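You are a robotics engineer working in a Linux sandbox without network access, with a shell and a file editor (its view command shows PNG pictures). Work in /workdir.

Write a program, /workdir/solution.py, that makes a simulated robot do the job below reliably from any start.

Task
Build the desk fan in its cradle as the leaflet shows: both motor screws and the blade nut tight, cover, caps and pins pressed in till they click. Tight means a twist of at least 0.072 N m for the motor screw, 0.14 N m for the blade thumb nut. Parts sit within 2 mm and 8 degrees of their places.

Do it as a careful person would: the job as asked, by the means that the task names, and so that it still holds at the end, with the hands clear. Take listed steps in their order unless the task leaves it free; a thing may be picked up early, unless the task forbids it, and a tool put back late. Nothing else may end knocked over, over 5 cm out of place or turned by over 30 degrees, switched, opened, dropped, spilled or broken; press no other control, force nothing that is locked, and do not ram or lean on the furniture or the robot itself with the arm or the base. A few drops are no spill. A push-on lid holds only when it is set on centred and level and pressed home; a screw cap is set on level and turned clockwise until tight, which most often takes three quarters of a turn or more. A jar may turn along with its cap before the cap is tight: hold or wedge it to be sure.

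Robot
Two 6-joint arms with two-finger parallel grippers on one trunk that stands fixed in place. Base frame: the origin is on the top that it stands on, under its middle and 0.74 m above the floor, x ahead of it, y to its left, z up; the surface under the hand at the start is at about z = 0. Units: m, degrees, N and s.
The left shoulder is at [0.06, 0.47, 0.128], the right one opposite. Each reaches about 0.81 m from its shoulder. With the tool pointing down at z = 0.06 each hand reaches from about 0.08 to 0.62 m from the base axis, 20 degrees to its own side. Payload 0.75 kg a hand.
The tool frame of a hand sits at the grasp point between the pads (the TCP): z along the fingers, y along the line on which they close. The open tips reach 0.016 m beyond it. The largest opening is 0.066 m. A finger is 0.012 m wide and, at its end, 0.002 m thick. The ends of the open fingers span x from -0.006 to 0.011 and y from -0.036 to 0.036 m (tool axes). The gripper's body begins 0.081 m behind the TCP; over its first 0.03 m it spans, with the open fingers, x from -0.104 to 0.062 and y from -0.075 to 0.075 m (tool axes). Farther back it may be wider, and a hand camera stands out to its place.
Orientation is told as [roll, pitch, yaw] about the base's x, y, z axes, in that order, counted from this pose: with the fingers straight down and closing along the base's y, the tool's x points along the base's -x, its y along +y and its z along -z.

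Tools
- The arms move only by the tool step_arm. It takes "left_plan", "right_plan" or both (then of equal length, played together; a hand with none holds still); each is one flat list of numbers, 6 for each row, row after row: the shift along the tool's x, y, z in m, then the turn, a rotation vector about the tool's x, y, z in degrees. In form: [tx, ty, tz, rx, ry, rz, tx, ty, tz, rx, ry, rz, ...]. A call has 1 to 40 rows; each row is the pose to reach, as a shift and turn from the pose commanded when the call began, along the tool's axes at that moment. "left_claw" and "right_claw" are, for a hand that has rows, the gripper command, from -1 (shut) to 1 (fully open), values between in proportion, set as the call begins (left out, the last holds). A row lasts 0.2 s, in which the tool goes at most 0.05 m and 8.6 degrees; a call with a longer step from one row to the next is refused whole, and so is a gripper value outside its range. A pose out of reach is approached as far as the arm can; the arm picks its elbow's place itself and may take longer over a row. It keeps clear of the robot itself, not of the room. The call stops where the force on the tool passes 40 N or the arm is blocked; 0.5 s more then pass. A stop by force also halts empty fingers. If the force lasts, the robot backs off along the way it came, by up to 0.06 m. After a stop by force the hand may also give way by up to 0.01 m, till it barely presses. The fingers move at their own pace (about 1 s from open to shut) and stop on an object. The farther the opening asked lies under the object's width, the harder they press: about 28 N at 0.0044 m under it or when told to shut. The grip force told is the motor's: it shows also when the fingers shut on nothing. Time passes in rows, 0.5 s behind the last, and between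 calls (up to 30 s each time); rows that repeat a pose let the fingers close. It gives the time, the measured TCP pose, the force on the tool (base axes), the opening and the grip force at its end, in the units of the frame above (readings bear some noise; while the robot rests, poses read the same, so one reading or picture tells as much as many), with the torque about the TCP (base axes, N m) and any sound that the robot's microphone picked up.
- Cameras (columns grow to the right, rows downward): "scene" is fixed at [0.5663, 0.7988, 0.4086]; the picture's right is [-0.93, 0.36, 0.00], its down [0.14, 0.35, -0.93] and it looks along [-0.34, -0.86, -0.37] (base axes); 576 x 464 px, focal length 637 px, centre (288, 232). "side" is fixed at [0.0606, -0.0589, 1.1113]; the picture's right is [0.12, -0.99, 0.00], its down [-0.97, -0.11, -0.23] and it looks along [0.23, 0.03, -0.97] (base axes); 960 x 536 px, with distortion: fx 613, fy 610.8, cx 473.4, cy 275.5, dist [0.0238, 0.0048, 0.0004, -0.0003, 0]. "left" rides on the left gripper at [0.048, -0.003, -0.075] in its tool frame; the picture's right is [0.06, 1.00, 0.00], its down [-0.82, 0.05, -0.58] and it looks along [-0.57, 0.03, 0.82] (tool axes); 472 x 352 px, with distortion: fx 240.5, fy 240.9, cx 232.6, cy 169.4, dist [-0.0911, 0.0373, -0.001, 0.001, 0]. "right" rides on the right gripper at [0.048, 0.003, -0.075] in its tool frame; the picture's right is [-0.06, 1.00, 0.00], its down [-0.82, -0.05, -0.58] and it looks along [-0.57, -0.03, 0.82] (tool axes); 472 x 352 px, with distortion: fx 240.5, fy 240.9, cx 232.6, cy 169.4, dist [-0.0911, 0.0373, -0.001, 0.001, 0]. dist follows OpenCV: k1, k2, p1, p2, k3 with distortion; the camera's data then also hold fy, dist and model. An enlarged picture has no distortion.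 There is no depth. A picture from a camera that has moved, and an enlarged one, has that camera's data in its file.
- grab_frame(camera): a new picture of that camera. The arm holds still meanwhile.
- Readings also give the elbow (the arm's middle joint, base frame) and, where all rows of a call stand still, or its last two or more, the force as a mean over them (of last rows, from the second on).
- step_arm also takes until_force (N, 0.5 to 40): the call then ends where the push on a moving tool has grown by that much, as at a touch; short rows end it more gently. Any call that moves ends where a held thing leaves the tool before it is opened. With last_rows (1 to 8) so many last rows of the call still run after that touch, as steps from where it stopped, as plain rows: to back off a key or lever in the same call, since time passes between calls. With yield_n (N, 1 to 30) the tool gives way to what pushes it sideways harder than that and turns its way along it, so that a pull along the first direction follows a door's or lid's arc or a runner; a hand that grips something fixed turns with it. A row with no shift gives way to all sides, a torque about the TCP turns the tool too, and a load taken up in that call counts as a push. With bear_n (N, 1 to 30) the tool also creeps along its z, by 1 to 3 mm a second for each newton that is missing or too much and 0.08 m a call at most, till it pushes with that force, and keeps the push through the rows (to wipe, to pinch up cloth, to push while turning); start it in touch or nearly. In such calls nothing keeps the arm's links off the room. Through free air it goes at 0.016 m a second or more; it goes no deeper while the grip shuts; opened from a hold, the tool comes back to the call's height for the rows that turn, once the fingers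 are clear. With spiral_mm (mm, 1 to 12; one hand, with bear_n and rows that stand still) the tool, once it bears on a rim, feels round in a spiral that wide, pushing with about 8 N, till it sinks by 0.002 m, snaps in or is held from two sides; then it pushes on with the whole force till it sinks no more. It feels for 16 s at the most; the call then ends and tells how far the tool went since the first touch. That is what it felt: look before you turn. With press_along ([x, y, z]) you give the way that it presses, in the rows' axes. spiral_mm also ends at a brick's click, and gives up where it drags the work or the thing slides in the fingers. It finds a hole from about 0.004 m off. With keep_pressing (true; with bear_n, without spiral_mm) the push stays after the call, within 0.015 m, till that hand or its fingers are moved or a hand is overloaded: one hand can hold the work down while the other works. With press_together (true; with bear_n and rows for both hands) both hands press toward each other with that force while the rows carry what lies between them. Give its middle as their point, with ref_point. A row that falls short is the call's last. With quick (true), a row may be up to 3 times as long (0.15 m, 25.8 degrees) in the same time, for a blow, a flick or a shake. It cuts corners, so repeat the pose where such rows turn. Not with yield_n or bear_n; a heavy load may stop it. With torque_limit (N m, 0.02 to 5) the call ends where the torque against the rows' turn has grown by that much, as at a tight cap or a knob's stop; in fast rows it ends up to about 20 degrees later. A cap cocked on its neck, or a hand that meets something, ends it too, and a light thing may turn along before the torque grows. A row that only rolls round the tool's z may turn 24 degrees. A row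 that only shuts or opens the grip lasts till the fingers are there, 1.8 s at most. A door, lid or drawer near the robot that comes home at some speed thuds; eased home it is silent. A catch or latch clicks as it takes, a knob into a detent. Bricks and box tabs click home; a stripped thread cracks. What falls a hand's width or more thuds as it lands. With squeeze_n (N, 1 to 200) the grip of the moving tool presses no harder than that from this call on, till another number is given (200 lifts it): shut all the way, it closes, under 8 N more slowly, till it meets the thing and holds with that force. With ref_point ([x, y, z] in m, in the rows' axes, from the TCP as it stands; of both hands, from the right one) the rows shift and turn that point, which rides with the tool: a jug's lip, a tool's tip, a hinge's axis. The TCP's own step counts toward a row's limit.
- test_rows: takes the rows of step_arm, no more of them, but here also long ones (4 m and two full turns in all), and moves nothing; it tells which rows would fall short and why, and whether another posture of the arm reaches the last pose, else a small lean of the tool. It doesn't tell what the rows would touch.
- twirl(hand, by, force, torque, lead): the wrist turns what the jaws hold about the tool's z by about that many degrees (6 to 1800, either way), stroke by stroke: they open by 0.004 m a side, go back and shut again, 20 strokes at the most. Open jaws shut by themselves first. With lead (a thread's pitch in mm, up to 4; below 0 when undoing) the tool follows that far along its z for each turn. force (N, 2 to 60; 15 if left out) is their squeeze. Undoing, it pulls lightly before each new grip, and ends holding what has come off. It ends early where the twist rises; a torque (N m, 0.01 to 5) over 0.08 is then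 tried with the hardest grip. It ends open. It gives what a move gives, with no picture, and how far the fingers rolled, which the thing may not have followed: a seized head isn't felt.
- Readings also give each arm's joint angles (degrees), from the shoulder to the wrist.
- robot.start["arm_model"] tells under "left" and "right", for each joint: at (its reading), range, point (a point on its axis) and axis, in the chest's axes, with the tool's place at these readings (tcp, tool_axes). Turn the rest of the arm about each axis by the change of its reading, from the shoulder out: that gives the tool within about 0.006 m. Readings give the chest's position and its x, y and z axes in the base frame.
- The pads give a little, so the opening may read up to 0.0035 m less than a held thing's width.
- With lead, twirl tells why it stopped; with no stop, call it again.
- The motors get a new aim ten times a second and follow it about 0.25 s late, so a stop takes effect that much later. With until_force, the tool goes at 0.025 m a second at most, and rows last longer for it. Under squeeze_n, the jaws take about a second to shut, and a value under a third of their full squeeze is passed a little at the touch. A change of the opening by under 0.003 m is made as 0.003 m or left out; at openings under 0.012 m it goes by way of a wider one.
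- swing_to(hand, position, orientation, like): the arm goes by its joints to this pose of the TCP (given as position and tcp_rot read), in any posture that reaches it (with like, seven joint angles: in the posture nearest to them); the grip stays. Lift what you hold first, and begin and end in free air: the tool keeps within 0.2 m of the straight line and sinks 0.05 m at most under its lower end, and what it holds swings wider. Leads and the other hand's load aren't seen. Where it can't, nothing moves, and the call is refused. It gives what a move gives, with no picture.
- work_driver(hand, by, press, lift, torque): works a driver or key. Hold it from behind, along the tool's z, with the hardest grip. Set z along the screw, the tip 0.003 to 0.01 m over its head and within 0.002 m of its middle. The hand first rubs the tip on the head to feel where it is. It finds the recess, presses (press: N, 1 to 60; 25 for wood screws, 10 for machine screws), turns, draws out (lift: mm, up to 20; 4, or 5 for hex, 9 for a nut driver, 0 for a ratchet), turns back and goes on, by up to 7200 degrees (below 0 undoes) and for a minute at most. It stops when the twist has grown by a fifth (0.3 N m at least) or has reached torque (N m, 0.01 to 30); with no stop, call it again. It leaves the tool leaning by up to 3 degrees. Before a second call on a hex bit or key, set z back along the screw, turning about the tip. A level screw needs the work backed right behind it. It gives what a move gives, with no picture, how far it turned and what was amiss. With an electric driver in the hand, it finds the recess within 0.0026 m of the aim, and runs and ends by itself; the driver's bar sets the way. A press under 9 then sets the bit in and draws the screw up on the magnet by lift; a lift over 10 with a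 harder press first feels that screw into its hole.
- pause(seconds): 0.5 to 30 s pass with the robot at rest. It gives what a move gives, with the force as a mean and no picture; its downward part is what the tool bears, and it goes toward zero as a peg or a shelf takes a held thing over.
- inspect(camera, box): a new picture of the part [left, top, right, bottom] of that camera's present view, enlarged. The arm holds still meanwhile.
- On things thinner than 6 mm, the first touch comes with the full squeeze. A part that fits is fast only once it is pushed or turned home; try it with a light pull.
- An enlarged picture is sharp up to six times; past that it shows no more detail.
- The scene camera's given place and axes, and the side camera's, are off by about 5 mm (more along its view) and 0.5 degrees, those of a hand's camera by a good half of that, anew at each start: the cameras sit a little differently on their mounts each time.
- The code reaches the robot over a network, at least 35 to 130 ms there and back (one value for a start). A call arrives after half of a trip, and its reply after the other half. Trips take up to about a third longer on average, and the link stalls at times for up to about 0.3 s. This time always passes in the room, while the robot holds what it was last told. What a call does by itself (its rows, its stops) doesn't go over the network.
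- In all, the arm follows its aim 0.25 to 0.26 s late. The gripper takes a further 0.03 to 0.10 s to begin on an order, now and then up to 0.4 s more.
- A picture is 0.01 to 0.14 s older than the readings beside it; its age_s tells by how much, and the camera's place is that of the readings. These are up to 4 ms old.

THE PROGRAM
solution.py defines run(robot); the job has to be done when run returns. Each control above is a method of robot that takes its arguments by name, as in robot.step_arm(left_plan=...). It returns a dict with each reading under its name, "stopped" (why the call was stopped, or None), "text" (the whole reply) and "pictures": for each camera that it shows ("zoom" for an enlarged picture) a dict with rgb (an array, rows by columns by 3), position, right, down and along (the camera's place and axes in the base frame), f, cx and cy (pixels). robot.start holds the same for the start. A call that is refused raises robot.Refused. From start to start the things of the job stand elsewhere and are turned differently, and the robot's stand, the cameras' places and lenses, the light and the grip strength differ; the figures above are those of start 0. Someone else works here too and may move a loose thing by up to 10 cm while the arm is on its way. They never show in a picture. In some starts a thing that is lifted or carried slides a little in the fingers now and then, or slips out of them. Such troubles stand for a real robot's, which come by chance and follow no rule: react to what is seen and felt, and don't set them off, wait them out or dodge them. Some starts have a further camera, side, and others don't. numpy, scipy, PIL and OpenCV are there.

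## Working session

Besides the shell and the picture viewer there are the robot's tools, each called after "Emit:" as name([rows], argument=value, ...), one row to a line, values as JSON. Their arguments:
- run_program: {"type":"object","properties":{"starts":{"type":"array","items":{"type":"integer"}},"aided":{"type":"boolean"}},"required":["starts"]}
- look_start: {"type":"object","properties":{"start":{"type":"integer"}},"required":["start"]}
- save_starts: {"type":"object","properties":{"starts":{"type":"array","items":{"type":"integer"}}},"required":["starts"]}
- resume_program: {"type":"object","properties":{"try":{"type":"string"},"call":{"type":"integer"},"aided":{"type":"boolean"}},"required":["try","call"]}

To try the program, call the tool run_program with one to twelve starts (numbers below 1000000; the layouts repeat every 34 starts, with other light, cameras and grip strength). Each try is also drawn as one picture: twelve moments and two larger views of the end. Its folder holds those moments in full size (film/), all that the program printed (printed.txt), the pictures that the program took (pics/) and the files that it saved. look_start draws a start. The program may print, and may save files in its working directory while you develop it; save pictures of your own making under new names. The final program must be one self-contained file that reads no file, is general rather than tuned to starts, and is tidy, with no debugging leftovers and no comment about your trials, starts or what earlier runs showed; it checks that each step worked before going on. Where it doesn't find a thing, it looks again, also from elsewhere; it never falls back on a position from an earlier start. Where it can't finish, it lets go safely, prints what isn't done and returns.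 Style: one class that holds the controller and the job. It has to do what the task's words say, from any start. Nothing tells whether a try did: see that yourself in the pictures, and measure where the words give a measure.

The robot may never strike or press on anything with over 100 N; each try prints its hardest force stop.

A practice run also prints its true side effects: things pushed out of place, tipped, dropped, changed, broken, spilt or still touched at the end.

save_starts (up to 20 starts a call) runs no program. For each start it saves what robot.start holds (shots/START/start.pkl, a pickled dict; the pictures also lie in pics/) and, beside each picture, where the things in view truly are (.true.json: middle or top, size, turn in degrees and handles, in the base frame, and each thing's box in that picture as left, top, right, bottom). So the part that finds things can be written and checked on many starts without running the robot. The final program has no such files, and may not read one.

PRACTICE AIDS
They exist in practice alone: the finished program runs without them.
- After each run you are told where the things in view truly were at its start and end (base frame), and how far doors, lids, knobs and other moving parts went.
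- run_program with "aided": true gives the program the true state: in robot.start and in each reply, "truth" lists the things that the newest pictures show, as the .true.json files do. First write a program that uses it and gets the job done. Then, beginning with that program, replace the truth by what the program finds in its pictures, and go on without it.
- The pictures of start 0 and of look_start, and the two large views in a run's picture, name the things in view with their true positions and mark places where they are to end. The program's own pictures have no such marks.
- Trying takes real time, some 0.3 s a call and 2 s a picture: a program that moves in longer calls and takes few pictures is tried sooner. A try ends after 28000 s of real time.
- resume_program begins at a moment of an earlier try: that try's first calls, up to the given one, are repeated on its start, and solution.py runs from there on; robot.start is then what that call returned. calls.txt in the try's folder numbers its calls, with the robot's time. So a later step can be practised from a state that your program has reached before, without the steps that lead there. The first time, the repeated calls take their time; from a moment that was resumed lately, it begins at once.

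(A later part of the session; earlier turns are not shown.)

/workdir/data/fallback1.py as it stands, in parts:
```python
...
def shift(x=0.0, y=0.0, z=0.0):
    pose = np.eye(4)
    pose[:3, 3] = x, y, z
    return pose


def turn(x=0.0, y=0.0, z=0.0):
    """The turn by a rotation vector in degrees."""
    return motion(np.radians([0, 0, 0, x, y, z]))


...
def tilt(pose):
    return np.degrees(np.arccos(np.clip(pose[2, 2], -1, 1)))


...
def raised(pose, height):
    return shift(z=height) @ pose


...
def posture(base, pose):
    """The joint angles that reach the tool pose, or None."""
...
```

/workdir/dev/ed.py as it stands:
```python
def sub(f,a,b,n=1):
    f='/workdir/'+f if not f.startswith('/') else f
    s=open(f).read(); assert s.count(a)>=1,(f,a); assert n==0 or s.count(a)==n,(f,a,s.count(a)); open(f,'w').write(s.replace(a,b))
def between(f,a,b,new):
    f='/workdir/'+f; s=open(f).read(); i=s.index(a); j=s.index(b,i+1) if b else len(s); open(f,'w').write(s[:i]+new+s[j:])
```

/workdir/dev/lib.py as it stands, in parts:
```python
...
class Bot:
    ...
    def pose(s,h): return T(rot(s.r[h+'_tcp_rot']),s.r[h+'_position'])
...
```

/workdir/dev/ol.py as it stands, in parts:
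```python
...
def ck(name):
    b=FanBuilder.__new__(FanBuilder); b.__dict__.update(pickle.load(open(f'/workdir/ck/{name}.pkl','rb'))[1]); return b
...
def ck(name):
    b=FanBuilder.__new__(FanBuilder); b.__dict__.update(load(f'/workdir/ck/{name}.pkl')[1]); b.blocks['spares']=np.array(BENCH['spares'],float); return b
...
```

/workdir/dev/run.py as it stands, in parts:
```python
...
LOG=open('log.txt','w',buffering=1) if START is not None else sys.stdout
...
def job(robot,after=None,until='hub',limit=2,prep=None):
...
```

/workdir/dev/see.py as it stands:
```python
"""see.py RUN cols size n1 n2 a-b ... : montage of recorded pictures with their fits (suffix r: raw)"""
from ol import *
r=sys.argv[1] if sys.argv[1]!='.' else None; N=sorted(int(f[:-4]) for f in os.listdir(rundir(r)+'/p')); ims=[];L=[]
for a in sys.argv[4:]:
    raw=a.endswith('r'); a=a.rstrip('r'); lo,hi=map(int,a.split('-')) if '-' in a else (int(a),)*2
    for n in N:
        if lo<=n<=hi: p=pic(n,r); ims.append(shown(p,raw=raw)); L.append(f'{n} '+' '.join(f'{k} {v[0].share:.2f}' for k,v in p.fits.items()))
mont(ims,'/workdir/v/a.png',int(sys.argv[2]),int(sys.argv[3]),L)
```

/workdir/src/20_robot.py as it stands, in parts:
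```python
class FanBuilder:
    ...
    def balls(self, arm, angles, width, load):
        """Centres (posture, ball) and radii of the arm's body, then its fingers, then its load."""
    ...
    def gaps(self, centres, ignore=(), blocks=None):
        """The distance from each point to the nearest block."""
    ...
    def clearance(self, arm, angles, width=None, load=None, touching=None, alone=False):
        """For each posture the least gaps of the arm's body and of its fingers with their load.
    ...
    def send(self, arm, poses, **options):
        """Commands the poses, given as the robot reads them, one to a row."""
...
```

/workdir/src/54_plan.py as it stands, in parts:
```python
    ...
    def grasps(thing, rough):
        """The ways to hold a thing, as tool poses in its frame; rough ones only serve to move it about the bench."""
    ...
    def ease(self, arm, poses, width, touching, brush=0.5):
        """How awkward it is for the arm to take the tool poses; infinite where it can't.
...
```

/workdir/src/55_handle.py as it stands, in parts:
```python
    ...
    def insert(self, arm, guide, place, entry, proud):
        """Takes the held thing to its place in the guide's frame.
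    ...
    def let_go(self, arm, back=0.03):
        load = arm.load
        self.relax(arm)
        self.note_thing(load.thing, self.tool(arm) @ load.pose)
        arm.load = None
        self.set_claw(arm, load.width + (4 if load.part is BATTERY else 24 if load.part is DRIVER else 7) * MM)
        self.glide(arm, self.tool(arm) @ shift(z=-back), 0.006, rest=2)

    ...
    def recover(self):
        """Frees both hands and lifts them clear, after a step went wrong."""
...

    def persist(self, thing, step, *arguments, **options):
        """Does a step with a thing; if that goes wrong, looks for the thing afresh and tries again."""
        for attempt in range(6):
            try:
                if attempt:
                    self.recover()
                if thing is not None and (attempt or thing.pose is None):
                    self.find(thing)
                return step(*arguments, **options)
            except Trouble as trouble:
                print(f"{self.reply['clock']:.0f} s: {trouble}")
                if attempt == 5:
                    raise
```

View /workdir/v/a.png

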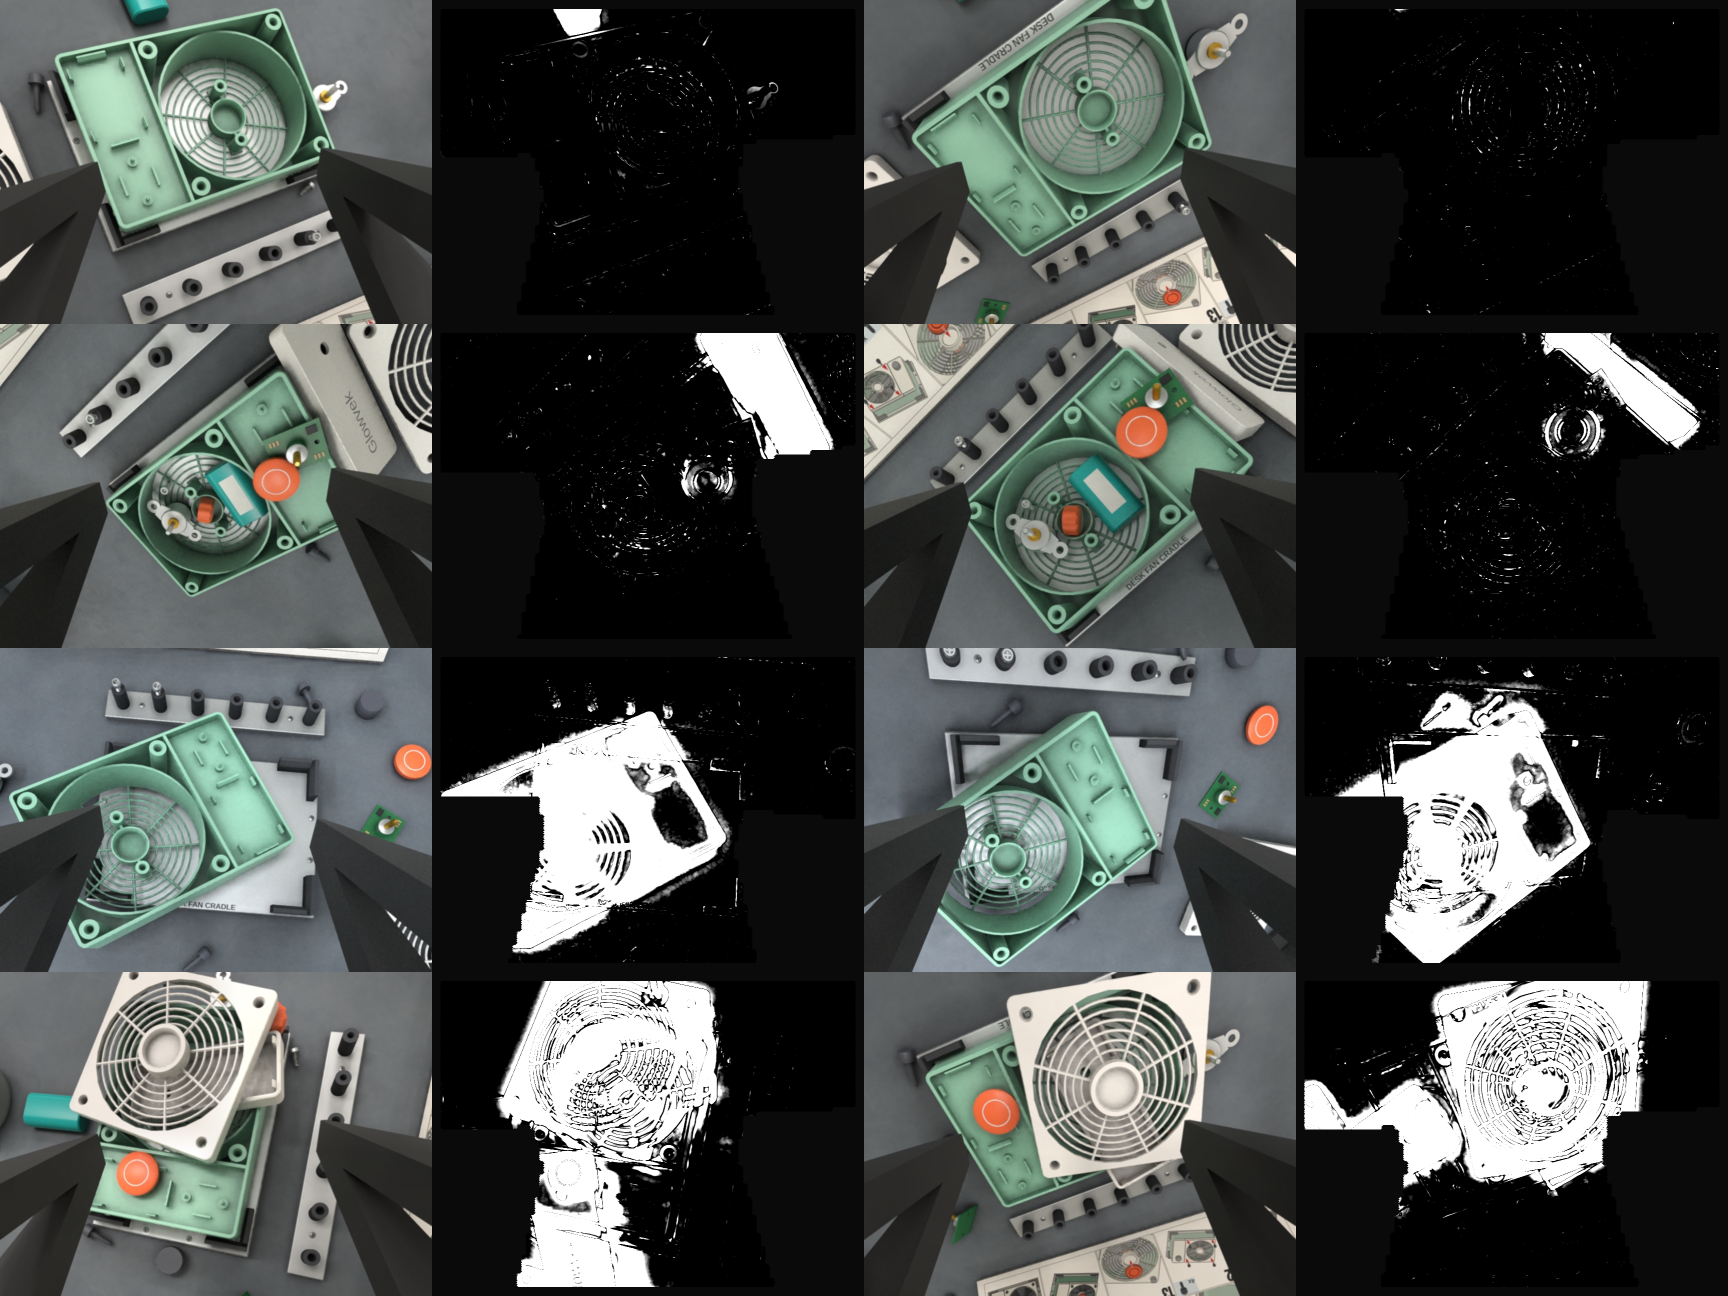

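```bash
cd /workdir/dev; cat truths.py; cat > _e.py <<'E'
from ed import *
f='src/55_handle.py'
sub(f,"            except Trouble as trouble:\n                print(f\"{self.reply","            except (Trouble, ValueError, cv2.error, self.robot.Refused) as trouble:\n                print(f\"{self.reply")
sub(f,'''    def persist(self''','''    def give_up(self):
        """Lets go of what the hands hold: where it came from, or else straight below."""
        for _ in range(2):
            with contextlib.suppress(Exception):
                return self.recover()
        for arm in self.arms:
            if arm.load is not None:
                with contextlib.suppress(Trouble):
                    self.send(arm, [raised(arm.aim, -0.005 * i) for i in range(1, 41)], until_force=10)
                with contextlib.suppress(Trouble):
                    self.let_go(arm, 0.05)

    def persist(self''')
f='src/60_job.py'
sub(f,'''        except Trouble as trouble:
            print(f"Not done ({trouble}): {', '.join(steps)}.")
            with contextlib.suppress(Trouble):
                self.recover()
''','''        except Exception as trouble:
            print(f"Not done ({trouble}): {', '.join(steps)}.")
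            self.give_up()
''')
open('/workdir/dev/run.py','a').write('''
import builtins
def print(*a,**k):
    e=sys.exc_info()[1]
    if e is not None and not isinstance(e,(Trouble,Abort)) and 'file' not in k: builtins.print(traceback.format_exc(),file=LOG)
    builtins.print(*a,**k)
''')
E
python3 _e.py; cd ..; cat > solution.py <<'E'
import sys; sys.path.insert(0,'/workdir/dev'); from run import *; import run as R
@guarded
def run(robot):
    job(robot,limit=10)
E
du -sh runs ck; df -h /workdir | tail -1
```

```text
import json,glob,numpy as np
def truth(S):
    out={}
    for f in glob.glob(f'/workdir/shots/{S%34}/pics/*.true.json'):
        for t in json.load(open(f))['things']: out[(t['name'],tuple(t['centre']))]=t
    T=list(out.values()); scr=[t for t in T if t['name']=='motor screw']
    if not scr: scr=[dict(centre=[.45,.055,0]),0][:1]*2
    off=np.array([scr[0]['centre'][0]-.133,max(t['centre'][1] for t in scr)-.1,0])
    if len(scr)==1 and off[1]<-.06: off[1]+=.04
    for t in T: t['w']=np.array(t['centre'])-off
    return T,off
4.1G	runs
328M	ck
/dev/vda        252G  8.0G   74G  10% /
```

Emit:
run_program(starts=[34,44,57,40,52,46,56,54,43,45,47,48], aided=true)

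```text
start 34: the program ran to its end; ended at 3017 s after 1808 calls; force stops 0; side effects: none; picture: runs/078_start34/film.png
truly, at the start (base frame, m): desk fan housing middle [0.263, 0.192, 0.024], turned 101.0 degrees; eared motor middle [0.438, 0.16, 0.023], turned -11.0 degrees; fan rotor middle [0.535, -0.416, 0.005], turned 44.0 degrees; battery pack middle [0.534, 0.258, 0.009], turned 134.0 degrees; speed board middle [0.357, -0.207, 0.014], turned 14.0 degrees; front guard middle [0.133, -0.223, 0.014], turned 123.0 degrees; motor screw middle [0.45, 0.055, 0.03], turned 0.0 degrees; motor screw middle [0.45, 0.015, 0.03], turned 0.0 degrees; push pin middle [0.408, -0.069, 0.005], turned 146.0 degrees; push pin middle [0.311, -0.096, 0.013], turned -54.0 degrees; push pin middle [0.332, -0.003, 0.013], turned 149.0 degrees; push pin middle [0.439, -0.101, 0.011], turned -13.0 degrees; blade thumb nut middle [0.415, 0.104, 0.007], turned -22.0 degrees; battery cover middle [0.306, -0.406, 0.01], turned 6.0 degrees; speed wheel cap middle [0.198, -0.36, 0.007], turned 158.0 degrees; hub cap middle [0.194, -0.487, 0.005], turned 43.0 degrees
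truly, at the end (base frame, m): desk fan housing middle [0.318, -0.046, 0.032], turned 0.0 degrees; eared motor middle [0.318, -0.016, 0.034], turned 179.0 degrees; fan rotor middle [0.317, -0.018, 0.043], turned 94.0 degrees; battery pack middle [0.206, 0.135, 0.009], turned 0.0 degrees; speed board middle [0.357, -0.207, 0.014], turned 14.0 degrees; front guard middle [0.133, -0.223, 0.014], turned 123.0 degrees; motor screw middle [0.344, -0.017, 0.028], turned 36.0 degrees; motor screw middle [0.292, -0.017, 0.028], turned 73.0 degrees; push pin middle [0.118, -0.045, 0.005], turned -27.0 degrees; push pin middle [0.179, -0.077, 0.005], turned -89.0 degrees; push pin middle [0.176, -0.001, 0.005], turned -59.0 degrees; push pin middle [0.149, 0.06, 0.005], turned -16.0 degrees; blade thumb nut middle [0.318, -0.016, 0.055], turned 57.0 degrees; battery cover middle [0.306, -0.406, 0.01], turned 6.0 degrees; speed wheel cap middle [0.198, -0.36, 0.007], turned 158.0 degrees; hub cap middle [0.194, -0.487, 0.005], turned 43.0 degrees
1165 s: something holds the left arm back
1847 s: no way to take the battery to its place
2076 s: no way to take the battery to its place
2324 s: no way to take the battery to its place
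2552 s: no way to take the battery to its place
2772 s: no way to take the battery to its place
3017 s: no way to take the battery to its place
078_start34 last ck ['nut:866']
y", line 163, in job
    log('=====',name); step()
  File "fan", line 2235, in <lambda>
    "battery": lambda: put(the(BATTERY), the(HOUSING), [(-29, -72, 38.5)], 7, 1.4),
  File "fan", line 2097, in put
    self.persist(thing, self.fit_in, thing, *arguments, **options)
  File "fan", line 1977, in persist
    return step(*arguments, **options)
  File "fan", line 2079, in fit_in
    arm, place = self.mount(thing, guide, spots, entry, proud)
  File "fan", line 2048, in mount
    way = self.fetch(thing, seats, fan + ["plate", "brackets"])
  File "fan", line 1913, in fetch
    raise Trouble(f"no way to take the {thing.part.name} to its place")
run.Trouble: no way to take the battery to its place

start 44: the program ran to its end; ended at 2497 s after 1380 calls; force stops 0; side effects: none; picture: runs/078_start44/film.png
truly, at the start (base frame, m): desk fan housing middle [0.112, 0.178, 0.024], turned 55.0 degrees; eared motor middle [0.297, 0.148, 0.023], turned 138.0 degrees; fan rotor middle [0.567, -0.328, 0.005], turned 7.0 degrees; battery pack middle [0.492, 0.355, 0.009], turned 68.0 degrees; speed board middle [0.445, -0.206, 0.014], turned 27.0 degrees; front guard middle [0.249, -0.258, 0.014], turned 151.0 degrees; motor screw middle [0.45, 0.055, 0.03], turned 0.0 degrees; motor screw middle [0.45, 0.015, 0.03], turned 0.0 degrees; push pin middle [0.276, -0.092, 0.013], turned -21.0 degrees; push pin middle [0.453, -0.124, 0.011], turned 138.0 degrees; push pin middle [0.482, -0.379, 0.005], turned -120.0 degrees; push pin middle [0.388, -0.191, 0.005], turned 133.0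 degrees; blade thumb nut middle [0.397, 0.255, 0.007], turned 118.0 degrees; battery cover middle [0.306, -0.412, 0.01], turned -4.0 degrees; speed wheel cap middle [0.437, -0.565, 0.007], turned -23.0 degrees; hub cap middle [0.188, -0.44, 0.005], turned 81.0 degrees
truly, at the end (base frame, m): desk fan housing middle [0.317, -0.044, 0.032], turned 0.0 degrees; eared motor middle [0.317, -0.015, 0.034], turned 0.0 degrees; fan rotor middle [0.316, -0.015, 0.043], turned -21.0 degrees; battery pack middle [0.288, -0.116, 0.055], turned 0.0 degrees; front guard middle [0.317, -0.015, 0.063], turned 90.0 degrees; motor screw middle [0.291, -0.015, 0.028], turned 176.0 degrees; push pin middle [0.259, 0.043, 0.06], turned -28.0 degrees; push pin middle [0.259, -0.073, 0.06], turned 52.0 degrees; push pin middle [0.375, 0.043, 0.06], turned -152.0 degrees; push pin middle [0.375, -0.073, 0.06], turned -176.0 degrees; blade thumb nut middle [0.317, -0.015, 0.055], turned 161.0 degrees; battery cover middle [0.317, -0.115, 0.059], turned 0.0 degrees; speed wheel cap middle [0.355, -0.117, 0.075], turned 97.0 degrees; hub cap middle [0.317, -0.015, 0.077], turned 41.0 degrees; electric cross screwdriver middle [0.314, 0.379, 0.159], turned 0.0 degrees; way bar (green end pushed in: it drives in; red: o middle [0.313, 0.374, 0.108], slid to 0.005 (shut -0.005, open 0.005)
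truly, parts that move: way bar (green end pushed in: it drives in; red: o slides from -5 (shut) to 5 (open) mm: 5 at the start, 5 to 5 on the way, 5 at the end
078_start44 last ck ['hub:1379']

start 57: the program ran to its end; ended at 977 s after 480 calls; force stops 0; side effects: none; picture: runs/078_start57/film.png
truly, at the start (base frame, m): desk fan housing middle [0.264, 0.223, 0.024], turned 14.0 degrees; eared motor middle [0.431, 0.159, 0.023], turned -113.0 degrees; fan rotor middle [0.551, -0.342, 0.005], turned -1.0 degrees; battery pack middle [0.419, 0.316, 0.009], turned -2.0 degrees; speed board middle [0.365, -0.529, 0.014], turned -148.0 degrees; front guard middle [0.279, -0.298, 0.014], turned -90.0 degrees; motor screw middle [0.45, 0.055, 0.03], turned 0.0 degrees; motor screw middle [0.45, 0.015, 0.03], turned 0.0 degrees; push pin middle [0.259, -0.189, 0.005], turned -151.0 degrees; push pin middle [0.332, -0.006, 0.013], turned -61.0 degrees; push pin middle [0.481, -0.161, 0.007], turned 71.0 degrees; push pin middle [0.355, -0.397, 0.005], turned 98.0 degrees; blade thumb nut middle [0.519, 0.293, 0.007], turned 131.0 degrees; battery cover middle [0.5, -0.512, 0.01], turned -165.0 degrees; speed wheel cap middle [0.204, -0.546, 0.007], turned -149.0 degrees; hub cap middle [0.404, -0.26, 0.005], turned 143.0 degrees
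truly, at the end (base frame, m): desk fan housing middle [0.317, -0.045, 0.032], turned 0.0 degrees; eared motor middle [0.317, -0.016, 0.034], turned -179.0 degrees; fan rotor middle [0.551, -0.342, 0.005], turned -1.0 degrees; battery pack middle [0.419, 0.316, 0.009], turned -2.0 degrees; speed board middle [0.365, -0.529, 0.014], turned -148.0 degrees; front guard middle [0.279, -0.298, 0.014], turned -90.0 degrees; motor screw middle [0.343, -0.016, 0.032], turned 0.0 degrees; motor screw middle [0.291, -0.016, 0.032], turned -79.0 degrees; push pin middle [0.259, -0.189, 0.005], turned -151.0 degrees; push pin middle [0.177, -0.002, 0.005], turned -87.0 degrees; push pin middle [0.481, -0.161, 0.007], turned 71.0 degrees; push pin middle [0.355, -0.397, 0.005], turned 98.0 degrees; blade thumb nut middle [0.519, 0.293, 0.007], turned 131.0 degrees; battery cover middle [0.5, -0.512, 0.01], turned -165.0 degrees; speed wheel cap middle [0.204, -0.546, 0.007], turned -149.0 degrees; hub cap middle [0.404, -0.26, 0.005], turned 143.0 degrees
963 s: the electric driver isn't where it was
966 s: the electric driver isn't where it was
969 s: the electric driver isn't where it was
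971 s: the electric driver isn't where it was
974 s: the electric driver isn't where it was
977 s: the electric driver isn't where it was
078_start57 last ck ['screws:462']
, in run
    try: fn(robot)
  File "solution.py", line 4, in run
    job(robot,limit=10)
  File "/workdir/dev/run.py", line 163, in job
    log('=====',name); step()
  File "fan", line 2232, in <lambda>
    "tightening the motor screws": lambda: self.persist(None, self.drive_screws),
  File "fan", line 1977, in persist
    return step(*arguments, **options)
  File "fan", line 2146, in drive_screws
    self.pick(arm, driver, self.grasps(driver, False)[0])
  File "/workdir/dev/run.py", line 149, in g
    log('>>',name,*show(s,*a,**k)); return f(s,*a,**k)
  File "fan", line 1745, in pick
    raise Trouble(f"the {part.name} isn't where it was")
run.Trouble: the electric driver isn't where it was

start 40: the program ran to its end; ended at 2521 s after 1368 calls; force stops 0; side effects: none; picture: runs/078_start40/film.png
truly, at the start (base frame, m): desk fan housing middle [0.254, 0.204, 0.024], turned 21.0 degrees; eared motor middle [0.475, 0.242, 0.023], turned -55.0 degrees; fan rotor middle [0.552, -0.421, 0.005], turned 166.0 degrees; battery pack middle [0.518, 0.379, 0.009], turned -119.0 degrees; speed board middle [0.403, -0.409, 0.014], turned -91.0 degrees; front guard middle [0.335, -0.299, 0.014], turned 0.0 degrees; motor screw middle [0.45, 0.055, 0.03], turned 0.0 degrees; motor screw middle [0.45, 0.015, 0.03], turned 0.0 degrees; push pin middle [0.546, -0.361, 0.005], turned -104.0 degrees; push pin middle [0.266, -0.107, 0.013], turned -55.0 degrees; push pin middle [0.51, -0.306, 0.005], turned -153.0 degrees; push pin middle [0.48, 0.066, 0.007], turned 68.0 degrees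; blade thumb nut middle [0.599, 0.221, 0.007], turned -79.0 degrees; battery cover middle [0.233, -0.463, 0.01], turned 126.0 degrees; speed wheel cap middle [0.444, -0.285, 0.007], turned -173.0 degrees; hub cap middle [0.119, -0.175, 0.005], turned 153.0 degrees
truly, at the end (base frame, m): desk fan housing middle [0.317, -0.045, 0.032], turned 0.0 degrees; eared motor middle [0.317, -0.016, 0.034], turned 178.0 degrees; fan rotor middle [0.316, -0.015, 0.043], turned -54.0 degrees; battery pack middle [0.288, -0.118, 0.055], turned -179.0 degrees; speed board middle [0.355, -0.117, 0.064], turned 180.0 degrees; front guard middle [0.317, -0.016, 0.063], turned 90.0 degrees; motor screw middle [0.343, -0.016, 0.028], turned -145.0 degrees; push pin middle [0.259, 0.042, 0.06], turned -108.0 degrees; push pin middle [0.375, -0.074, 0.06], turned 153.0 degrees; push pin middle [0.259, -0.074, 0.06], turned -158.0 degrees; push pin middle [0.375, 0.042, 0.06], turned -139.0 degrees; blade thumb nut middle [0.317, -0.016, 0.055], turned -97.0 degrees; battery cover middle [0.317, -0.116, 0.059], turned 0.0 degrees; speed wheel cap middle [0.355, -0.117, 0.075], turned 88.0 degrees; hub cap middle [0.317, -0.016, 0.077], turned -16.0 degrees; electric cross screwdriver middle [0.316, 0.378, 0.159], turned 1.0 degrees
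2283 s: the push pin has turned in the fingers
078_start40 last ck ['hub:1367']

start 52: the simulator could not run this start; take another

start 46: the program ran to its end; ended at 2455 s after 1292 calls; force stops 0; side effects: none; picture: runs/078_start46/film.png
truly, at the start (base frame, m): desk fan housing middle [0.157, 0.159, 0.024], turned -12.0 degrees; eared motor middle [0.389, 0.161, 0.023], turned 23.0 degrees; fan rotor middle [0.491, -0.35, 0.005], turned -3.0 degrees; battery pack middle [0.531, 0.337, 0.009], turned 3.0 degrees; speed board middle [0.562, -0.462, 0.014], turned -160.0 degrees; front guard middle [0.274, -0.26, 0.014], turned -116.0 degrees; motor screw middle [0.45, 0.055, 0.03], turned 0.0 degrees; motor screw middle [0.45, 0.015, 0.03], turned 0.0 degrees; push pin middle [0.463, -0.335, 0.009], turned 179.0 degrees; push pin middle [0.201, -0.105, 0.005], turned 59.0 degrees; push pin middle [0.197, -0.013, 0.005], turned 71.0 degrees; push pin middle [0.332, -0.031, 0.013], turned 16.0 degrees; blade thumb nut middle [0.492, 0.258, 0.007], turned 41.0 degrees; battery cover middle [0.306, -0.41, 0.01], turned 2.0 degrees; speed wheel cap middle [0.315, -0.499, 0.007], turned -62.0 degrees; hub cap middle [0.449, -0.482, 0.005], turned 30.0 degrees
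truly, at the end (base frame, m): desk fan housing middle [0.318, -0.044, 0.032], turned 0.0 degrees; eared motor middle [0.318, -0.015, 0.034], turned -1.0 degrees; fan rotor middle [0.317, -0.015, 0.043], turned 10.0 degrees; battery pack middle [0.289, -0.118, 0.055], turned 180.0 degrees; speed board middle [0.355, -0.116, 0.064], turned 180.0 degrees; front guard middle [0.318, -0.015, 0.063], turned 180.0 degrees; motor screw middle [0.344, -0.015, 0.028], turned -149.0 degrees; motor screw middle [0.292, -0.015, 0.028], turned 110.0 degrees; push pin middle [0.376, 0.043, 0.06], turned -16.0 degrees; push pin middle [0.376, -0.073, 0.06], turned -141.0 degrees; push pin middle [0.26, 0.043, 0.06], turned -27.0 degrees; push pin middle [0.26, -0.073, 0.06], turned 57.0 degrees; blade thumb nut middle [0.318, -0.015, 0.055], turned 119.0 degrees; battery cover middle [0.318, -0.115, 0.059], turned 0.0 degrees; speed wheel cap middle [0.355, -0.116, 0.075], turned 117.0 degrees; hub cap middle [0.318, -0.015, 0.077], turned 143.0 degrees
2106 s: the push pin isn't where it was
078_start46 last ck ['hub:1291']

start 56: the simulator could not run this start; take another

start 54: the simulator could not run this start; take another

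start 43: the simulator could not run this start; take another

start 45: the simulator could not run this start; take another

start 47: the program ran to its end; ended at 2755 s after 1466 calls; force stops 0; side effects: none; picture: runs/078_start47/film.png
truly, at the start (base frame, m): desk fan housing middle [0.227, 0.205, 0.024], turned -65.0 degrees; eared motor middle [0.523, 0.224, 0.023], turned 7.0 degrees; fan rotor middle [0.461, -0.427, 0.005], turned 71.0 degrees; battery pack middle [0.407, 0.28, 0.009], turned -71.0 degrees; speed board middle [0.068, -0.233, 0.014], turned 73.0 degrees; front guard middle [0.326, -0.242, 0.014], turned -175.0 degrees; motor screw middle [0.45, 0.055, 0.03], turned 0.0 degrees; motor screw middle [0.45, 0.015, 0.03], turned 0.0 degrees; push pin middle [0.288, -0.068, 0.013], turned -118.0 degrees; push pin middle [0.228, 0.034, 0.005], turned -16.0 degrees; push pin middle [0.314, 0.026, 0.013], turned -137.0 degrees; push pin middle [0.225, -0.079, 0.005], turned -25.0 degrees; blade thumb nut middle [0.38, 0.14, 0.007], turned 111.0 degrees; battery cover middle [0.317, -0.43, 0.01], turned -112.0 degrees; speed wheel cap middle [0.257, -0.552, 0.007], turned -115.0 degrees; hub cap middle [0.19, -0.315, 0.005], turned 143.0 degrees
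truly, at the end (base frame, m): desk fan housing middle [0.317, -0.045, 0.032], turned 0.0 degrees; eared motor middle [0.316, -0.015, 0.034], turned -1.0 degrees; fan rotor middle [0.315, -0.015, 0.043], turned 23.0 degrees; battery pack middle [0.288, -0.116, 0.055], turned 180.0 degrees; speed board middle [0.354, -0.116, 0.064], turned 180.0 degrees; front guard middle [0.317, -0.016, 0.063], turned 0.0 degrees; motor screw middle [0.343, -0.016, 0.028], turned -147.0 degrees; push pin middle [0.375, 0.042, 0.06], turned -148.0 degrees; push pin middle [0.259, -0.073, 0.06], turned -177.0 degrees; push pin middle [0.375, -0.074, 0.06], turned -132.0 degrees; push pin middle [0.259, 0.043, 0.06], turned 127.0 degrees; blade thumb nut middle [0.316, -0.015, 0.055], turned -163.0 degrees; battery cover middle [0.317, -0.115, 0.059], turned 0.0 degrees; speed wheel cap middle [0.354, -0.116, 0.075], turned -36.0 degrees; hub cap middle [0.317, -0.016, 0.077], turned -55.0 degrees; electric cross screwdriver middle [0.312, 0.382, 0.159], turned 0.0 degrees
078_start47 last ck ['hub:1465']

start 48: the program ran to its end; ended at 2668 s after 1440 calls; force stops 0; side effects: none; picture: runs/078_start48/film.png
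truly, at the start (base frame, m): desk fan housing middle [0.184, 0.202, 0.024], turned -122.0 degrees; eared motor middle [0.497, 0.236, 0.023], turned -103.0 degrees; fan rotor middle [0.563, -0.457, 0.005], turned 79.0 degrees; battery pack middle [0.386, 0.267, 0.009], turned 42.0 degrees; speed board middle [0.472, -0.34, 0.014], turned 28.0 degrees; front guard middle [0.208, -0.249, 0.014], turned -112.0 degrees; motor screw middle [0.45, 0.055, 0.03], turned 0.0 degrees; motor screw middle [0.45, 0.015, 0.03], turned 0.0 degrees; push pin middle [0.502, -0.282, 0.005], turned -46.0 degrees; push pin middle [0.428, -0.038, 0.005], turned 166.0 degrees; push pin middle [0.322, -0.104, 0.013], turned -122.0 degrees; push pin middle [0.351, 0.006, 0.013], turned 46.0 degrees; blade thumb nut middle [0.508, 0.302, 0.007], turned 12.0 degrees; battery cover middle [0.283, -0.431, 0.01], turned -36.0 degrees; speed wheel cap middle [0.417, -0.523, 0.007], turned 62.0 degrees; hub cap middle [0.344, -0.312, 0.005], turned 115.0 degrees
truly, at the end (base frame, m): desk fan housing middle [0.317, -0.045, 0.032], turned 0.0 degrees; eared motor middle [0.317, -0.016, 0.034], turned 178.0 degrees; fan rotor middle [0.317, -0.018, 0.043], turned 106.0 degrees; battery pack middle [0.289, -0.119, 0.055], turned 0.0 degrees; speed board middle [0.355, -0.117, 0.064], turned 0.0 degrees; front guard middle [0.317, -0.016, 0.063], turned 0.0 degrees; motor screw middle [0.343, -0.016, 0.028], turned -144.0 degrees; motor screw middle [0.291, -0.016, 0.028], turned -147.0 degrees; push pin middle [0.259, -0.074, 0.06], turned 89.0 degrees; push pin middle [0.375, -0.074, 0.06], turned -23.0 degrees; push pin middle [0.259, 0.042, 0.06], turned 96.0 degrees; push pin middle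 [0.375, 0.042, 0.06], turned -8.0 degrees; blade thumb nut middle [0.317, -0.016, 0.055], turned 85.0 degrees; battery cover middle [0.317, -0.116, 0.059], turned 0.0 degrees; speed wheel cap middle [0.355, -0.117, 0.075], turned -18.0 degrees; hub cap middle [0.317, -0.016, 0.077], turned 95.0 degrees
1117 s: something holds the left arm back
1218 s: something holds the left arm back
078_start48 last ck ['hub:1439']
```

```bash
cd /workdir; ls -d runs/078*; for s in 52 56 54 43 45; do echo == $s; ls runs/078_start$s 2>/dev/null | head; tail -3 runs/078_start$s/log.txt 2>/dev/null | cut -c1-200; done; free -m; dmesg 2>/dev/null | tail -5; ps aux --sort=-rss | head -5 | cut -c1-200; cat /sys/fs/cgroup/memory.events /sys/fs/cgroup/memory.peak /sys/fs/cgroup/memory.max 2>/dev/null
```

```text
runs/078_start34
runs/078_start40
runs/078_start43
runs/078_start44
runs/078_start45
runs/078_start46
runs/078_start47
runs/078_start48
runs/078_start52
runs/078_start54
runs/078_start56
runs/078_start57
== 52
fan_built.py
joints.txt
log.txt
p
pics
printed.txt
solution.py
[0 0s 0r] ===== finding the cradle
[95 257s 105r] CHECKPOINT cal 95
[95 257s 105r] ===== finding the parts
== 56
fan_built.py
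joints.txt
log.txt
p
pics
printed.txt
solution.py
[0 0s 0r] ===== finding the cradle
[78 198s 86r] CHECKPOINT cal 78
[78 198s 86r] ===== finding the parts
== 54
fan_built.py
joints.txt
log.txt
p
pics
printed.txt
solution.py
[0 0s 0r] ===== finding the cradle
[81 211s 88r] CHECKPOINT cal 81
[81 211s 88r] ===== finding the parts
== 43
fan_built.py
joints.txt
log.txt
p
pics
printed.txt
solution.py
[0 0s 0r] ===== finding the cradle
[81 210s 88r] CHECKPOINT cal 81
[81 210s 88r] ===== finding the parts
== 45
fan_built.py
joints.txt
log.txt
p
pics
printed.txt
solution.py
[0 0s 0r] ===== finding the cradle
[80 198s 87r] CHECKPOINT cal 80
[80 198s 87r] ===== finding the parts
               total        used        free      shared  buff/cache   available
Mem:            3984         416        2892          13         941        3568
Swap:              0           0           0
USER       PID %CPU %MEM    VSZ   RSS TTY      STAT START   TIME COMMAND
root         1  0.8  0.3  67524 15212 ?        S<Ll 11:58   4:56 /process_api --firecracker-init --addr 0.0.0.0:2024 --max-ws-buffer-size 32768 --block-local-connections --log-vsock-port 5002 --contro
agent    16707  0.0  0.1   7112  4236 ?        R    21:52   0:00 ps aux --sort=-rss
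agent      445  0.0  0.0   6264  3472 ?        Ss   11:58   0:01 bash /dev/fd/3
```

```bash
cd /workdir; cat runs/078_start52/printed.txt | tail -5; ls runs/078_start52/pics | wc -l; ls runs/078_start44/pics | wc -l; ls runs/078_start52/p | wc -l;  ls runs/078_start45/p | wc -l; cat > /tmp/m.py <<'E'
import resource
def r(t): print(t,resource.getrusage(0).ru_maxrss//1024,'MB')
r('0'); import numpy; r('np'); import cv2; r('cv'); from scipy.spatial.transform import Rotation; r('scipy')
import glob; exec(''.join(open(f).read() for f in sorted(glob.glob('/workdir/src/*.py')))); r('models')
E
python3 /tmp/m.py; for s in 34 40 44 46 47 48 57; do grep -h "CHECKPOINT \(cal\|survey\|clear\|hub\)" runs/078_start$s/log.txt | tr '\n' ' '; echo; done; stat -c '%y %n' runs/078_start*/fan_built.py runs/078_start*/log.txt
```

```text
214
858
65
88
0 10 MB
np 27 MB
cv 42 MB
scipy 76 MB
models 138 MB
[81 209s 84r] CHECKPOINT cal 81 [222 430s 1073r] CHECKPOINT survey 222 [377 817s 1346r] CHECKPOINT clear 377 
[80 205s 86r] CHECKPOINT cal 80 [237 545s 1173r] CHECKPOINT survey 237 [271 635s 1239r] CHECKPOINT clear 271 [1367 2518s 2330r] CHECKPOINT hub 1367 
[80 207s 91r] CHECKPOINT cal 80 [216 452s 1089r] CHECKPOINT survey 216 [254 568s 1181r] CHECKPOINT clear 254 [1379 2494s 2304r] CHECKPOINT hub 1379 
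[80 210s 89r] CHECKPOINT cal 80 [226 512s 1138r] CHECKPOINT survey 226 [264 626s 1224r] CHECKPOINT clear 264 [1291 2452s 2258r] CHECKPOINT hub 1291 
[80 205s 89r] CHECKPOINT cal 80 [294 752s 1318r] CHECKPOINT survey 294 [401 980s 1451r] CHECKPOINT clear 401 [1465 2752s 2526r] CHECKPOINT hub 1465 
[80 209s 89r] CHECKPOINT cal 80 [233 560s 1163r] CHECKPOINT survey 233 [339 820s 1335r] CHECKPOINT clear 339 [1439 2666s 2458r] CHECKPOINT hub 1439 
[80 205s 91r] CHECKPOINT cal 80 [240 579s 1191r] CHECKPOINT survey 240 [275 664s 1251r] CHECKPOINT clear 275 
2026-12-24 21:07:22.850352952 +0000 runs/078_start34/fan_built.py
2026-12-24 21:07:45.437079317 +0000 runs/078_start40/fan_built.py
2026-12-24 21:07:46.425314864 +0000 runs/078_start43/fan_built.py
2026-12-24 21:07:32.773086399 +0000 runs/078_start44/fan_built.py
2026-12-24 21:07:24.907702413 +0000 runs/078_start45/fan_built.py
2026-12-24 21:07:33.467641186 +0000 runs/078_start46/fan_built.py
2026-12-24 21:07:22.523020488 +0000 runs/078_start47/fan_built.py
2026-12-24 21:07:45.613113983 +0000 runs/078_start48/fan_built.py
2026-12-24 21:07:33.670262481 +0000 runs/078_start52/fan_built.py
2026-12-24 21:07:22.672296644 +0000 runs/078_start54/fan_built.py
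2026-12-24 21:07:34.206015554 +0000 runs/078_start56/fan_built.py
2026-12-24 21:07:46.437063232 +0000 runs/078_start57/fan_built.py
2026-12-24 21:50:19.838412468 +0000 runs/078_start34/log.txt
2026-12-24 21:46:37.422403087 +0000 runs/078_start40/log.txt
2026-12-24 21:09:16.530308570 +0000 runs/078_start43/log.txt
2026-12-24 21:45:57.494401403 +0000 runs/078_start44/log.txt
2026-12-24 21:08:52.781522586 +0000 runs/078_start45/log.txt
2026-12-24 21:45:12.236911132 +0000 runs/078_start46/log.txt
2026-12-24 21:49:29.226410334 +0000 runs/078_start47/log.txt
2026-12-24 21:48:45.196730223 +0000 runs/078_start48/log.txt
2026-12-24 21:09:19.662308702 +0000 runs/078_start52/log.txt
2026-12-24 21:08:51.611768229 +0000 runs/078_start54/log.txt
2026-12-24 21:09:00.930307912 +0000 runs/078_start56/log.txt
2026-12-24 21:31:28.678364758 +0000 runs/078_start57/log.txt
```

```bash
cd /workdir/dev; ./lt 078_start57 "tightening" 0 14; ./lt 078_start34 "===== battery" 0 50 | cut -c1-190
```

```text
[462 956s] ===== tightening the motor screws
[462 956s] >> pick electric driver 0 left lean 14 at [-4.5 424. 6. ]
[465 963s] locate electric driver 0 False share 0.40 ex 0.28 n 110 moved [1.11 -1.3 -1.17 -0.17 0.24 -1.63]
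[465 963s] TROUBLE the electric driver isn't where it was
[465 963s] >> recover
[465 963s] >> pick electric driver 0 left lean 14 at [-4.5 424. 6. ]
[468 966s] locate electric driver 0 False share 0.40 ex 0.30 n 109 moved [1.71 -0.77 -1.68 -0.11 0.14 -0.57]
[468 966s] TROUBLE the electric driver isn't where it was
[468 966s] >> recover
[468 966s] >> pick electric driver 0 left lean 14 at [-4.5 424. 6. ]
[471 969s] locate electric driver 0 False share 0.37 ex 0.26 n 100 moved [2.02 -0.65 -1.97 -0.11 0.1 -0.15]
[471 969s] TROUBLE the electric driver isn't where it was
[471 969s] >> recover
[471 969s] >> pick electric driver 0 left lean 14 at [-4.5 424. 6. ]
[474 971s] locate electric driver 0 False share 0.37 ex 0.30 n 102 moved [1.9 -0.52 -2.16 -0.18 0.22 0.3 ]
--
 "tightening the motor screws": lambda: self.persist(None, self.drive_screws),
 File "fan", line 1977, in persist
 return step(*arguments, **options)
 File "fan", line 2146, in drive_screws
 self.pick(arm, driver, self.grasps(driver, False)[0])
 File "/workdir/dev/run.py", line 149, in g
 log('>>',name,*show(s,*a,**k)); return f(s,*a,**k)
 File "fan", line 1745, in pick
 raise Trouble(f"the {part.name} isn't where it was")
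run.Trouble: the electric driver isn't where it was
[866 1622s] ===== battery
[866 1622s] >> set_aside battery 6
[866 1622s] >> pick battery 6 left rough lean 10 at [215.79 303.96 0.04]
[880 1643s] locate battery 6 True share 1.00 ex 0.91 n 155 moved [-0.88 -0.42 0.35 0.2 0.22 -0.03] ERR [-0.3 0.6 0.4]
[882 1645s] locate battery 6 True share 1.00 ex 0.88 n 155 moved [0.03 -0.12 0.33 -0.03 0.05 -0.01] ERR [-0.3 0.8 0.4]
[883 1647s] settle 0.55
[886 1651s] settle 0.30
[889 1655s] check_load battery w 0.036 share 0.96 ex 0.78 n 136 moved [0.39 0.66 0.31 0.13 -0.07 0.1 ] ERR [-0.8 0.7 0. ]
[892 1666s] check_load battery w 0.036 share 0.99 ex 0.77 n 139 moved [0.48 0.63 0.33 0.06 -0.24 0.05] ERR [0.1 0.8 0.4]
[894 1670s] lower 0.3 off [-0.28 0.72 0.28 0.21 -0.03 -0.4 ] xy [-0.28 0.72]
[897 1675s] >> set_aside battery 6
[897 1675s] >> pick battery 6 left rough lean 0 at [-110. 180. 0.]
[912 1699s] locate battery 6 True share 1.00 ex 0.90 n 155 moved [0.01 -0.4 -0.12 0.04 -0.24 -0.32] ERR [-0. -0.4 -0.1]
[914 1701s] locate battery 6 True share 1.00 ex 0.90 n 155 moved [0.29 -0.25 0.04 0.04 -0.13 -0.03] ERR [0.2 -0.7 0. ]
[915 1703s] settle 0.31
[917 1706s] settle 0.68
[920 1709s] check_load battery w 0.036 share 1.00 ex 0.85 n 140 moved [0.12 -0.57 0.43 0.07 -0.03 -0.24] ERR [0.7 0.1 -0.2]
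[922 1711s] check_load battery w 0.036 share 1.00 ex 0.84 n 140 moved [0.13 -0.58 0.43 0.04 -0.01 -0.24] ERR [0.4 0.1 -0.3]
[924 1715s] lower 0.0 off [-0.15 0.61 0.02 0.24 0.1 0.31] xy [-0.15 0.61]
[927 1720s] >> set_aside battery 6
[927 1720s] >> pick battery 6 left rough lean 0 at [-110. 180. 0.]
[941 1742s] locate battery 6 True share 1.00 ex 0.90 n 155 moved [-0.42 -0.02 -0.16 -0.04 -0.2 0.35] ERR [-0.4 -0. -0.2]
[943 1744s] locate battery 6 True share 1.00 ex 0.88 n 155 moved [0.05 0.36 -0. 0.08 -0.11 -0.01] ERR [-0.4 0.3 -0. ]
[944 1746s] settle 0.76
[945 1748s] settle 0.40
[948 1751s] check_load battery w 0.036 share 0.99 ex 0.84 n 140 moved [0.56 -0.57 -0.01 0.06 -0.05 0.34] ERR [0. 0.4 0.4]
[950 1753s] check_load battery w 0.036 share 1.00 ex 0.84 n 141 moved [0.56 -0.58 -0.01 0.06 -0.06 0.34] ERR [-0. -0.2 -0.2]
[952 1757s] lower 0.3 off [0.85 0.91 0.26 0.24 -0.17 0.28] xy [0.85 0.91]
[955 1762s] >> set_aside battery 6
[955 1762s] >> pick battery 6 left rough lean 0 at [-110. 180. 0.]
[969 1782s] locate battery 6 True share 1.00 ex 0.91 n 155 moved [-0.18 -0.46 -0.03 -0.06 -0.23 0.12] ERR [-0.2 -0.4 -0. ]
[971 1785s] locate battery 6 True share 1.00 ex 0.88 n 155 moved [-0.2 0.18 0.1 0.06 -0.07 0.01] ERR [-0.4 -0.3 0.1]
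[973 1788s] settle 0.74
[976 1792s] settle 0.38
[979 1796s] check_load battery w 0.036 share 0.99 ex 0.86 n 139 moved [0.29 -0.56 0.22 0.07 -0.09 0.25] ERR [0.2 0.3 -0.1]
[981 1798s] check_load battery w 0.036 share 1.00 ex 0.84 n 140 moved [0.31 -0.56 0.22 0.03 -0.06 0.27] ERR [-0.1 0.6 0.2]
[983 1802s] lower 0.1 off [-0.42 0.86 0.15 0.15 0.04 0.02] xy [-0.42 0.86]
[986 1807s] >> set_aside battery 6
[986 1807s] >> pick battery 6 left rough lean 0 at [-110. 180. 0.]
[1000 1826s] locate battery 6 True share 1.00 ex 0.90 n 155 moved [0.46 -0.34 0.03 -0.04 -0.22 0.24] ERR [0.4 -0.3 0. ]
[1002 1828s] locate battery 6 True share 1.00 ex 0.89 n 155 moved [0.01 0.14 0.15 0.04 -0.09 0. ] ERR [0.4 -0.2 0.1]
[1003 1830s] settle 0.59
[1005 1833s] settle 0.90
[1008 1836s] check_load battery w 0.0364 share 1.00 ex 0.85 n 141 moved [0.06 -0.57 0.07 0.11 -0.01 -0.06] ERR [-0. -0.4 0.5]
[1010 1838s] check_load battery w 0.0364 share 1.00 ex 0.84 n 141 moved [0.05 -0.58 0.05 0.08 -0. -0.08] ERR [0.2 0.2 -0.2]
[1012 1842s] lower -0.0 off [-0.2 0.29 -0.04 0.12 -0.02 0.08] xy [-0.2 0.29]
[1015 1847s] TROUBLE no way to take the battery to its place
[1015 1847s] >> recover
[1019 1853s] >> find battery 6
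[1022 1857s] locate battery 6 True share 1.00 ex 0.89 n 155 moved [0.38 -0.04 -0.2 -0.09 -0.14 0.08] ERR [-0.6 -0. -0.2]
[1022 1857s] >> set_aside battery 6
```

```bash
cd /workdir/dev; python3 see.py 078_start57 2 800 465-468; ./py <<'E'
b=ck('34_nut'); t=b.the(BATTERY); h=b.the(HOUSING)
for o in b.things:
    if o.pose is not None: print(o.name,P6(o.pose),o.fitted)
seats=[h.pose@shift(-.029,-.072,.0385)@turn(z=y) for y in (0,180)]
fan=[o.name for o in b.things if o.fitted]+['plate','brackets',t.name]
for a in b.arms:
  for g in b.grasps(t,False):
    for s in seats[:1]:
        Q=[posture(a.base,X) for X in (s@g.pose,raised(s@g.pose,.045))]
        if any(q is None for q in Q): continue
        body,f=(x.min()/MM for x in b.clearance(a,Q,g.width+.006,None,fan,True))
        c,r=b.balls(a,Q,g.width+.006,None); nb=len(BODY); names=[x for x in b.blocks if x!=t.name]
        G=np.array([(b.gaps(c,blocks=b.blocks[x])-r).min(0) for x in names])
        print(a.name,f'{180-tilt(s@g.pose):.0f}',f'{body:.0f} {f:.1f}',names[G[:,1:nb].min(1).argmin()],b.ease(a,[s@g.pose,raised(s@g.pose,.045)],g.width+.006,fan))
E
```

```text
electric driver 0 [ -5.99 424.51   6.14   0.     0.     0.  ] False
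housing 1 [0.27 0.07 7.65 0.24 0.06 0.26] True
front guard 2 [-184.29 -178.18   -0.48   -0.01    0.08   33.06] False
battery cover 3 [ -10.22 -362.26    0.15    0.03   -0.12    5.88] False
rotor 4 [ 0.01 28.58 38.14  0.07 -0.05  0.12] True
motor 5 [-0.93 28.91 11.24 -0.   -0.13 -0.99] True
battery 6 [215.79 303.96   0.04  -0.07  -0.12 133.86] False
speed board 7 [  40.32 -161.58    0.35    0.07   -0.1    13.91] False
hub cap 8 [-122.53 -442.46    0.12   -0.06    0.08    0.  ] False
blade nut 9 [  0.18  28.99  47.87   0.19  -0.24 131.06] True
speed wheel cap 10 [-118.22 -315.23   -0.23    0.     -0.09    0.  ] False
motor screw 11 [26.29 29.26 19.24  0.    0.    0.  ] True
motor screw 12 [-25.71  29.7   19.23   0.     0.     0.  ] True
push pin 13 [-127.61   52.15    2.22   21.69  -77.89   25.85] False
push pin 14 [-122.85  -31.19    2.22    0.68  -80.      0.81] False
push pin 15 [-162.5   119.24    2.22   47.78  -69.46   56.94] False
push pin 16 [-192.2    13.82    2.22   43.72  -71.23   52.1 ] False
right 40 47 80.3 housing 1 5.5202664472704495
right 30 51 79.5 housing 1 3.1021975626203786
right 20 56 78.6 housing 1 1.376165616395372
right 10 63 77.7 housing 1 0.34217088439913734
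right 0 69 76.9 housing 1 0.00021352236924100727
right 10 73 76.3 blade nut 9 0.3502935803261956
right 20 69 74.8 blade nut 9 1.3924110070525042
right 30 58 72.1 housing 1 3.1265656455056736
right 40 33 65.9 rack 6.345641822799207
right 40 19 69.9 housing 1 6.74793771207662
right 30 35 74.0 housing 1 3.1265656455056736
right 20 51 76.1 housing 1 1.3924110070525042
right 10 63 77.2 housing 1 0.3502935803261956
right 0 72 77.4 housing 1 0.00021352236924100727
right 10 77 78.1 housing 1 0.34217088439913734
right 20 71 78.9 housing 1 1.376165616395372
right 30 64 79.6 housing 1 3.1021975626203786
right 40 48 76.5 front guard 2 5.5202664472704495
```

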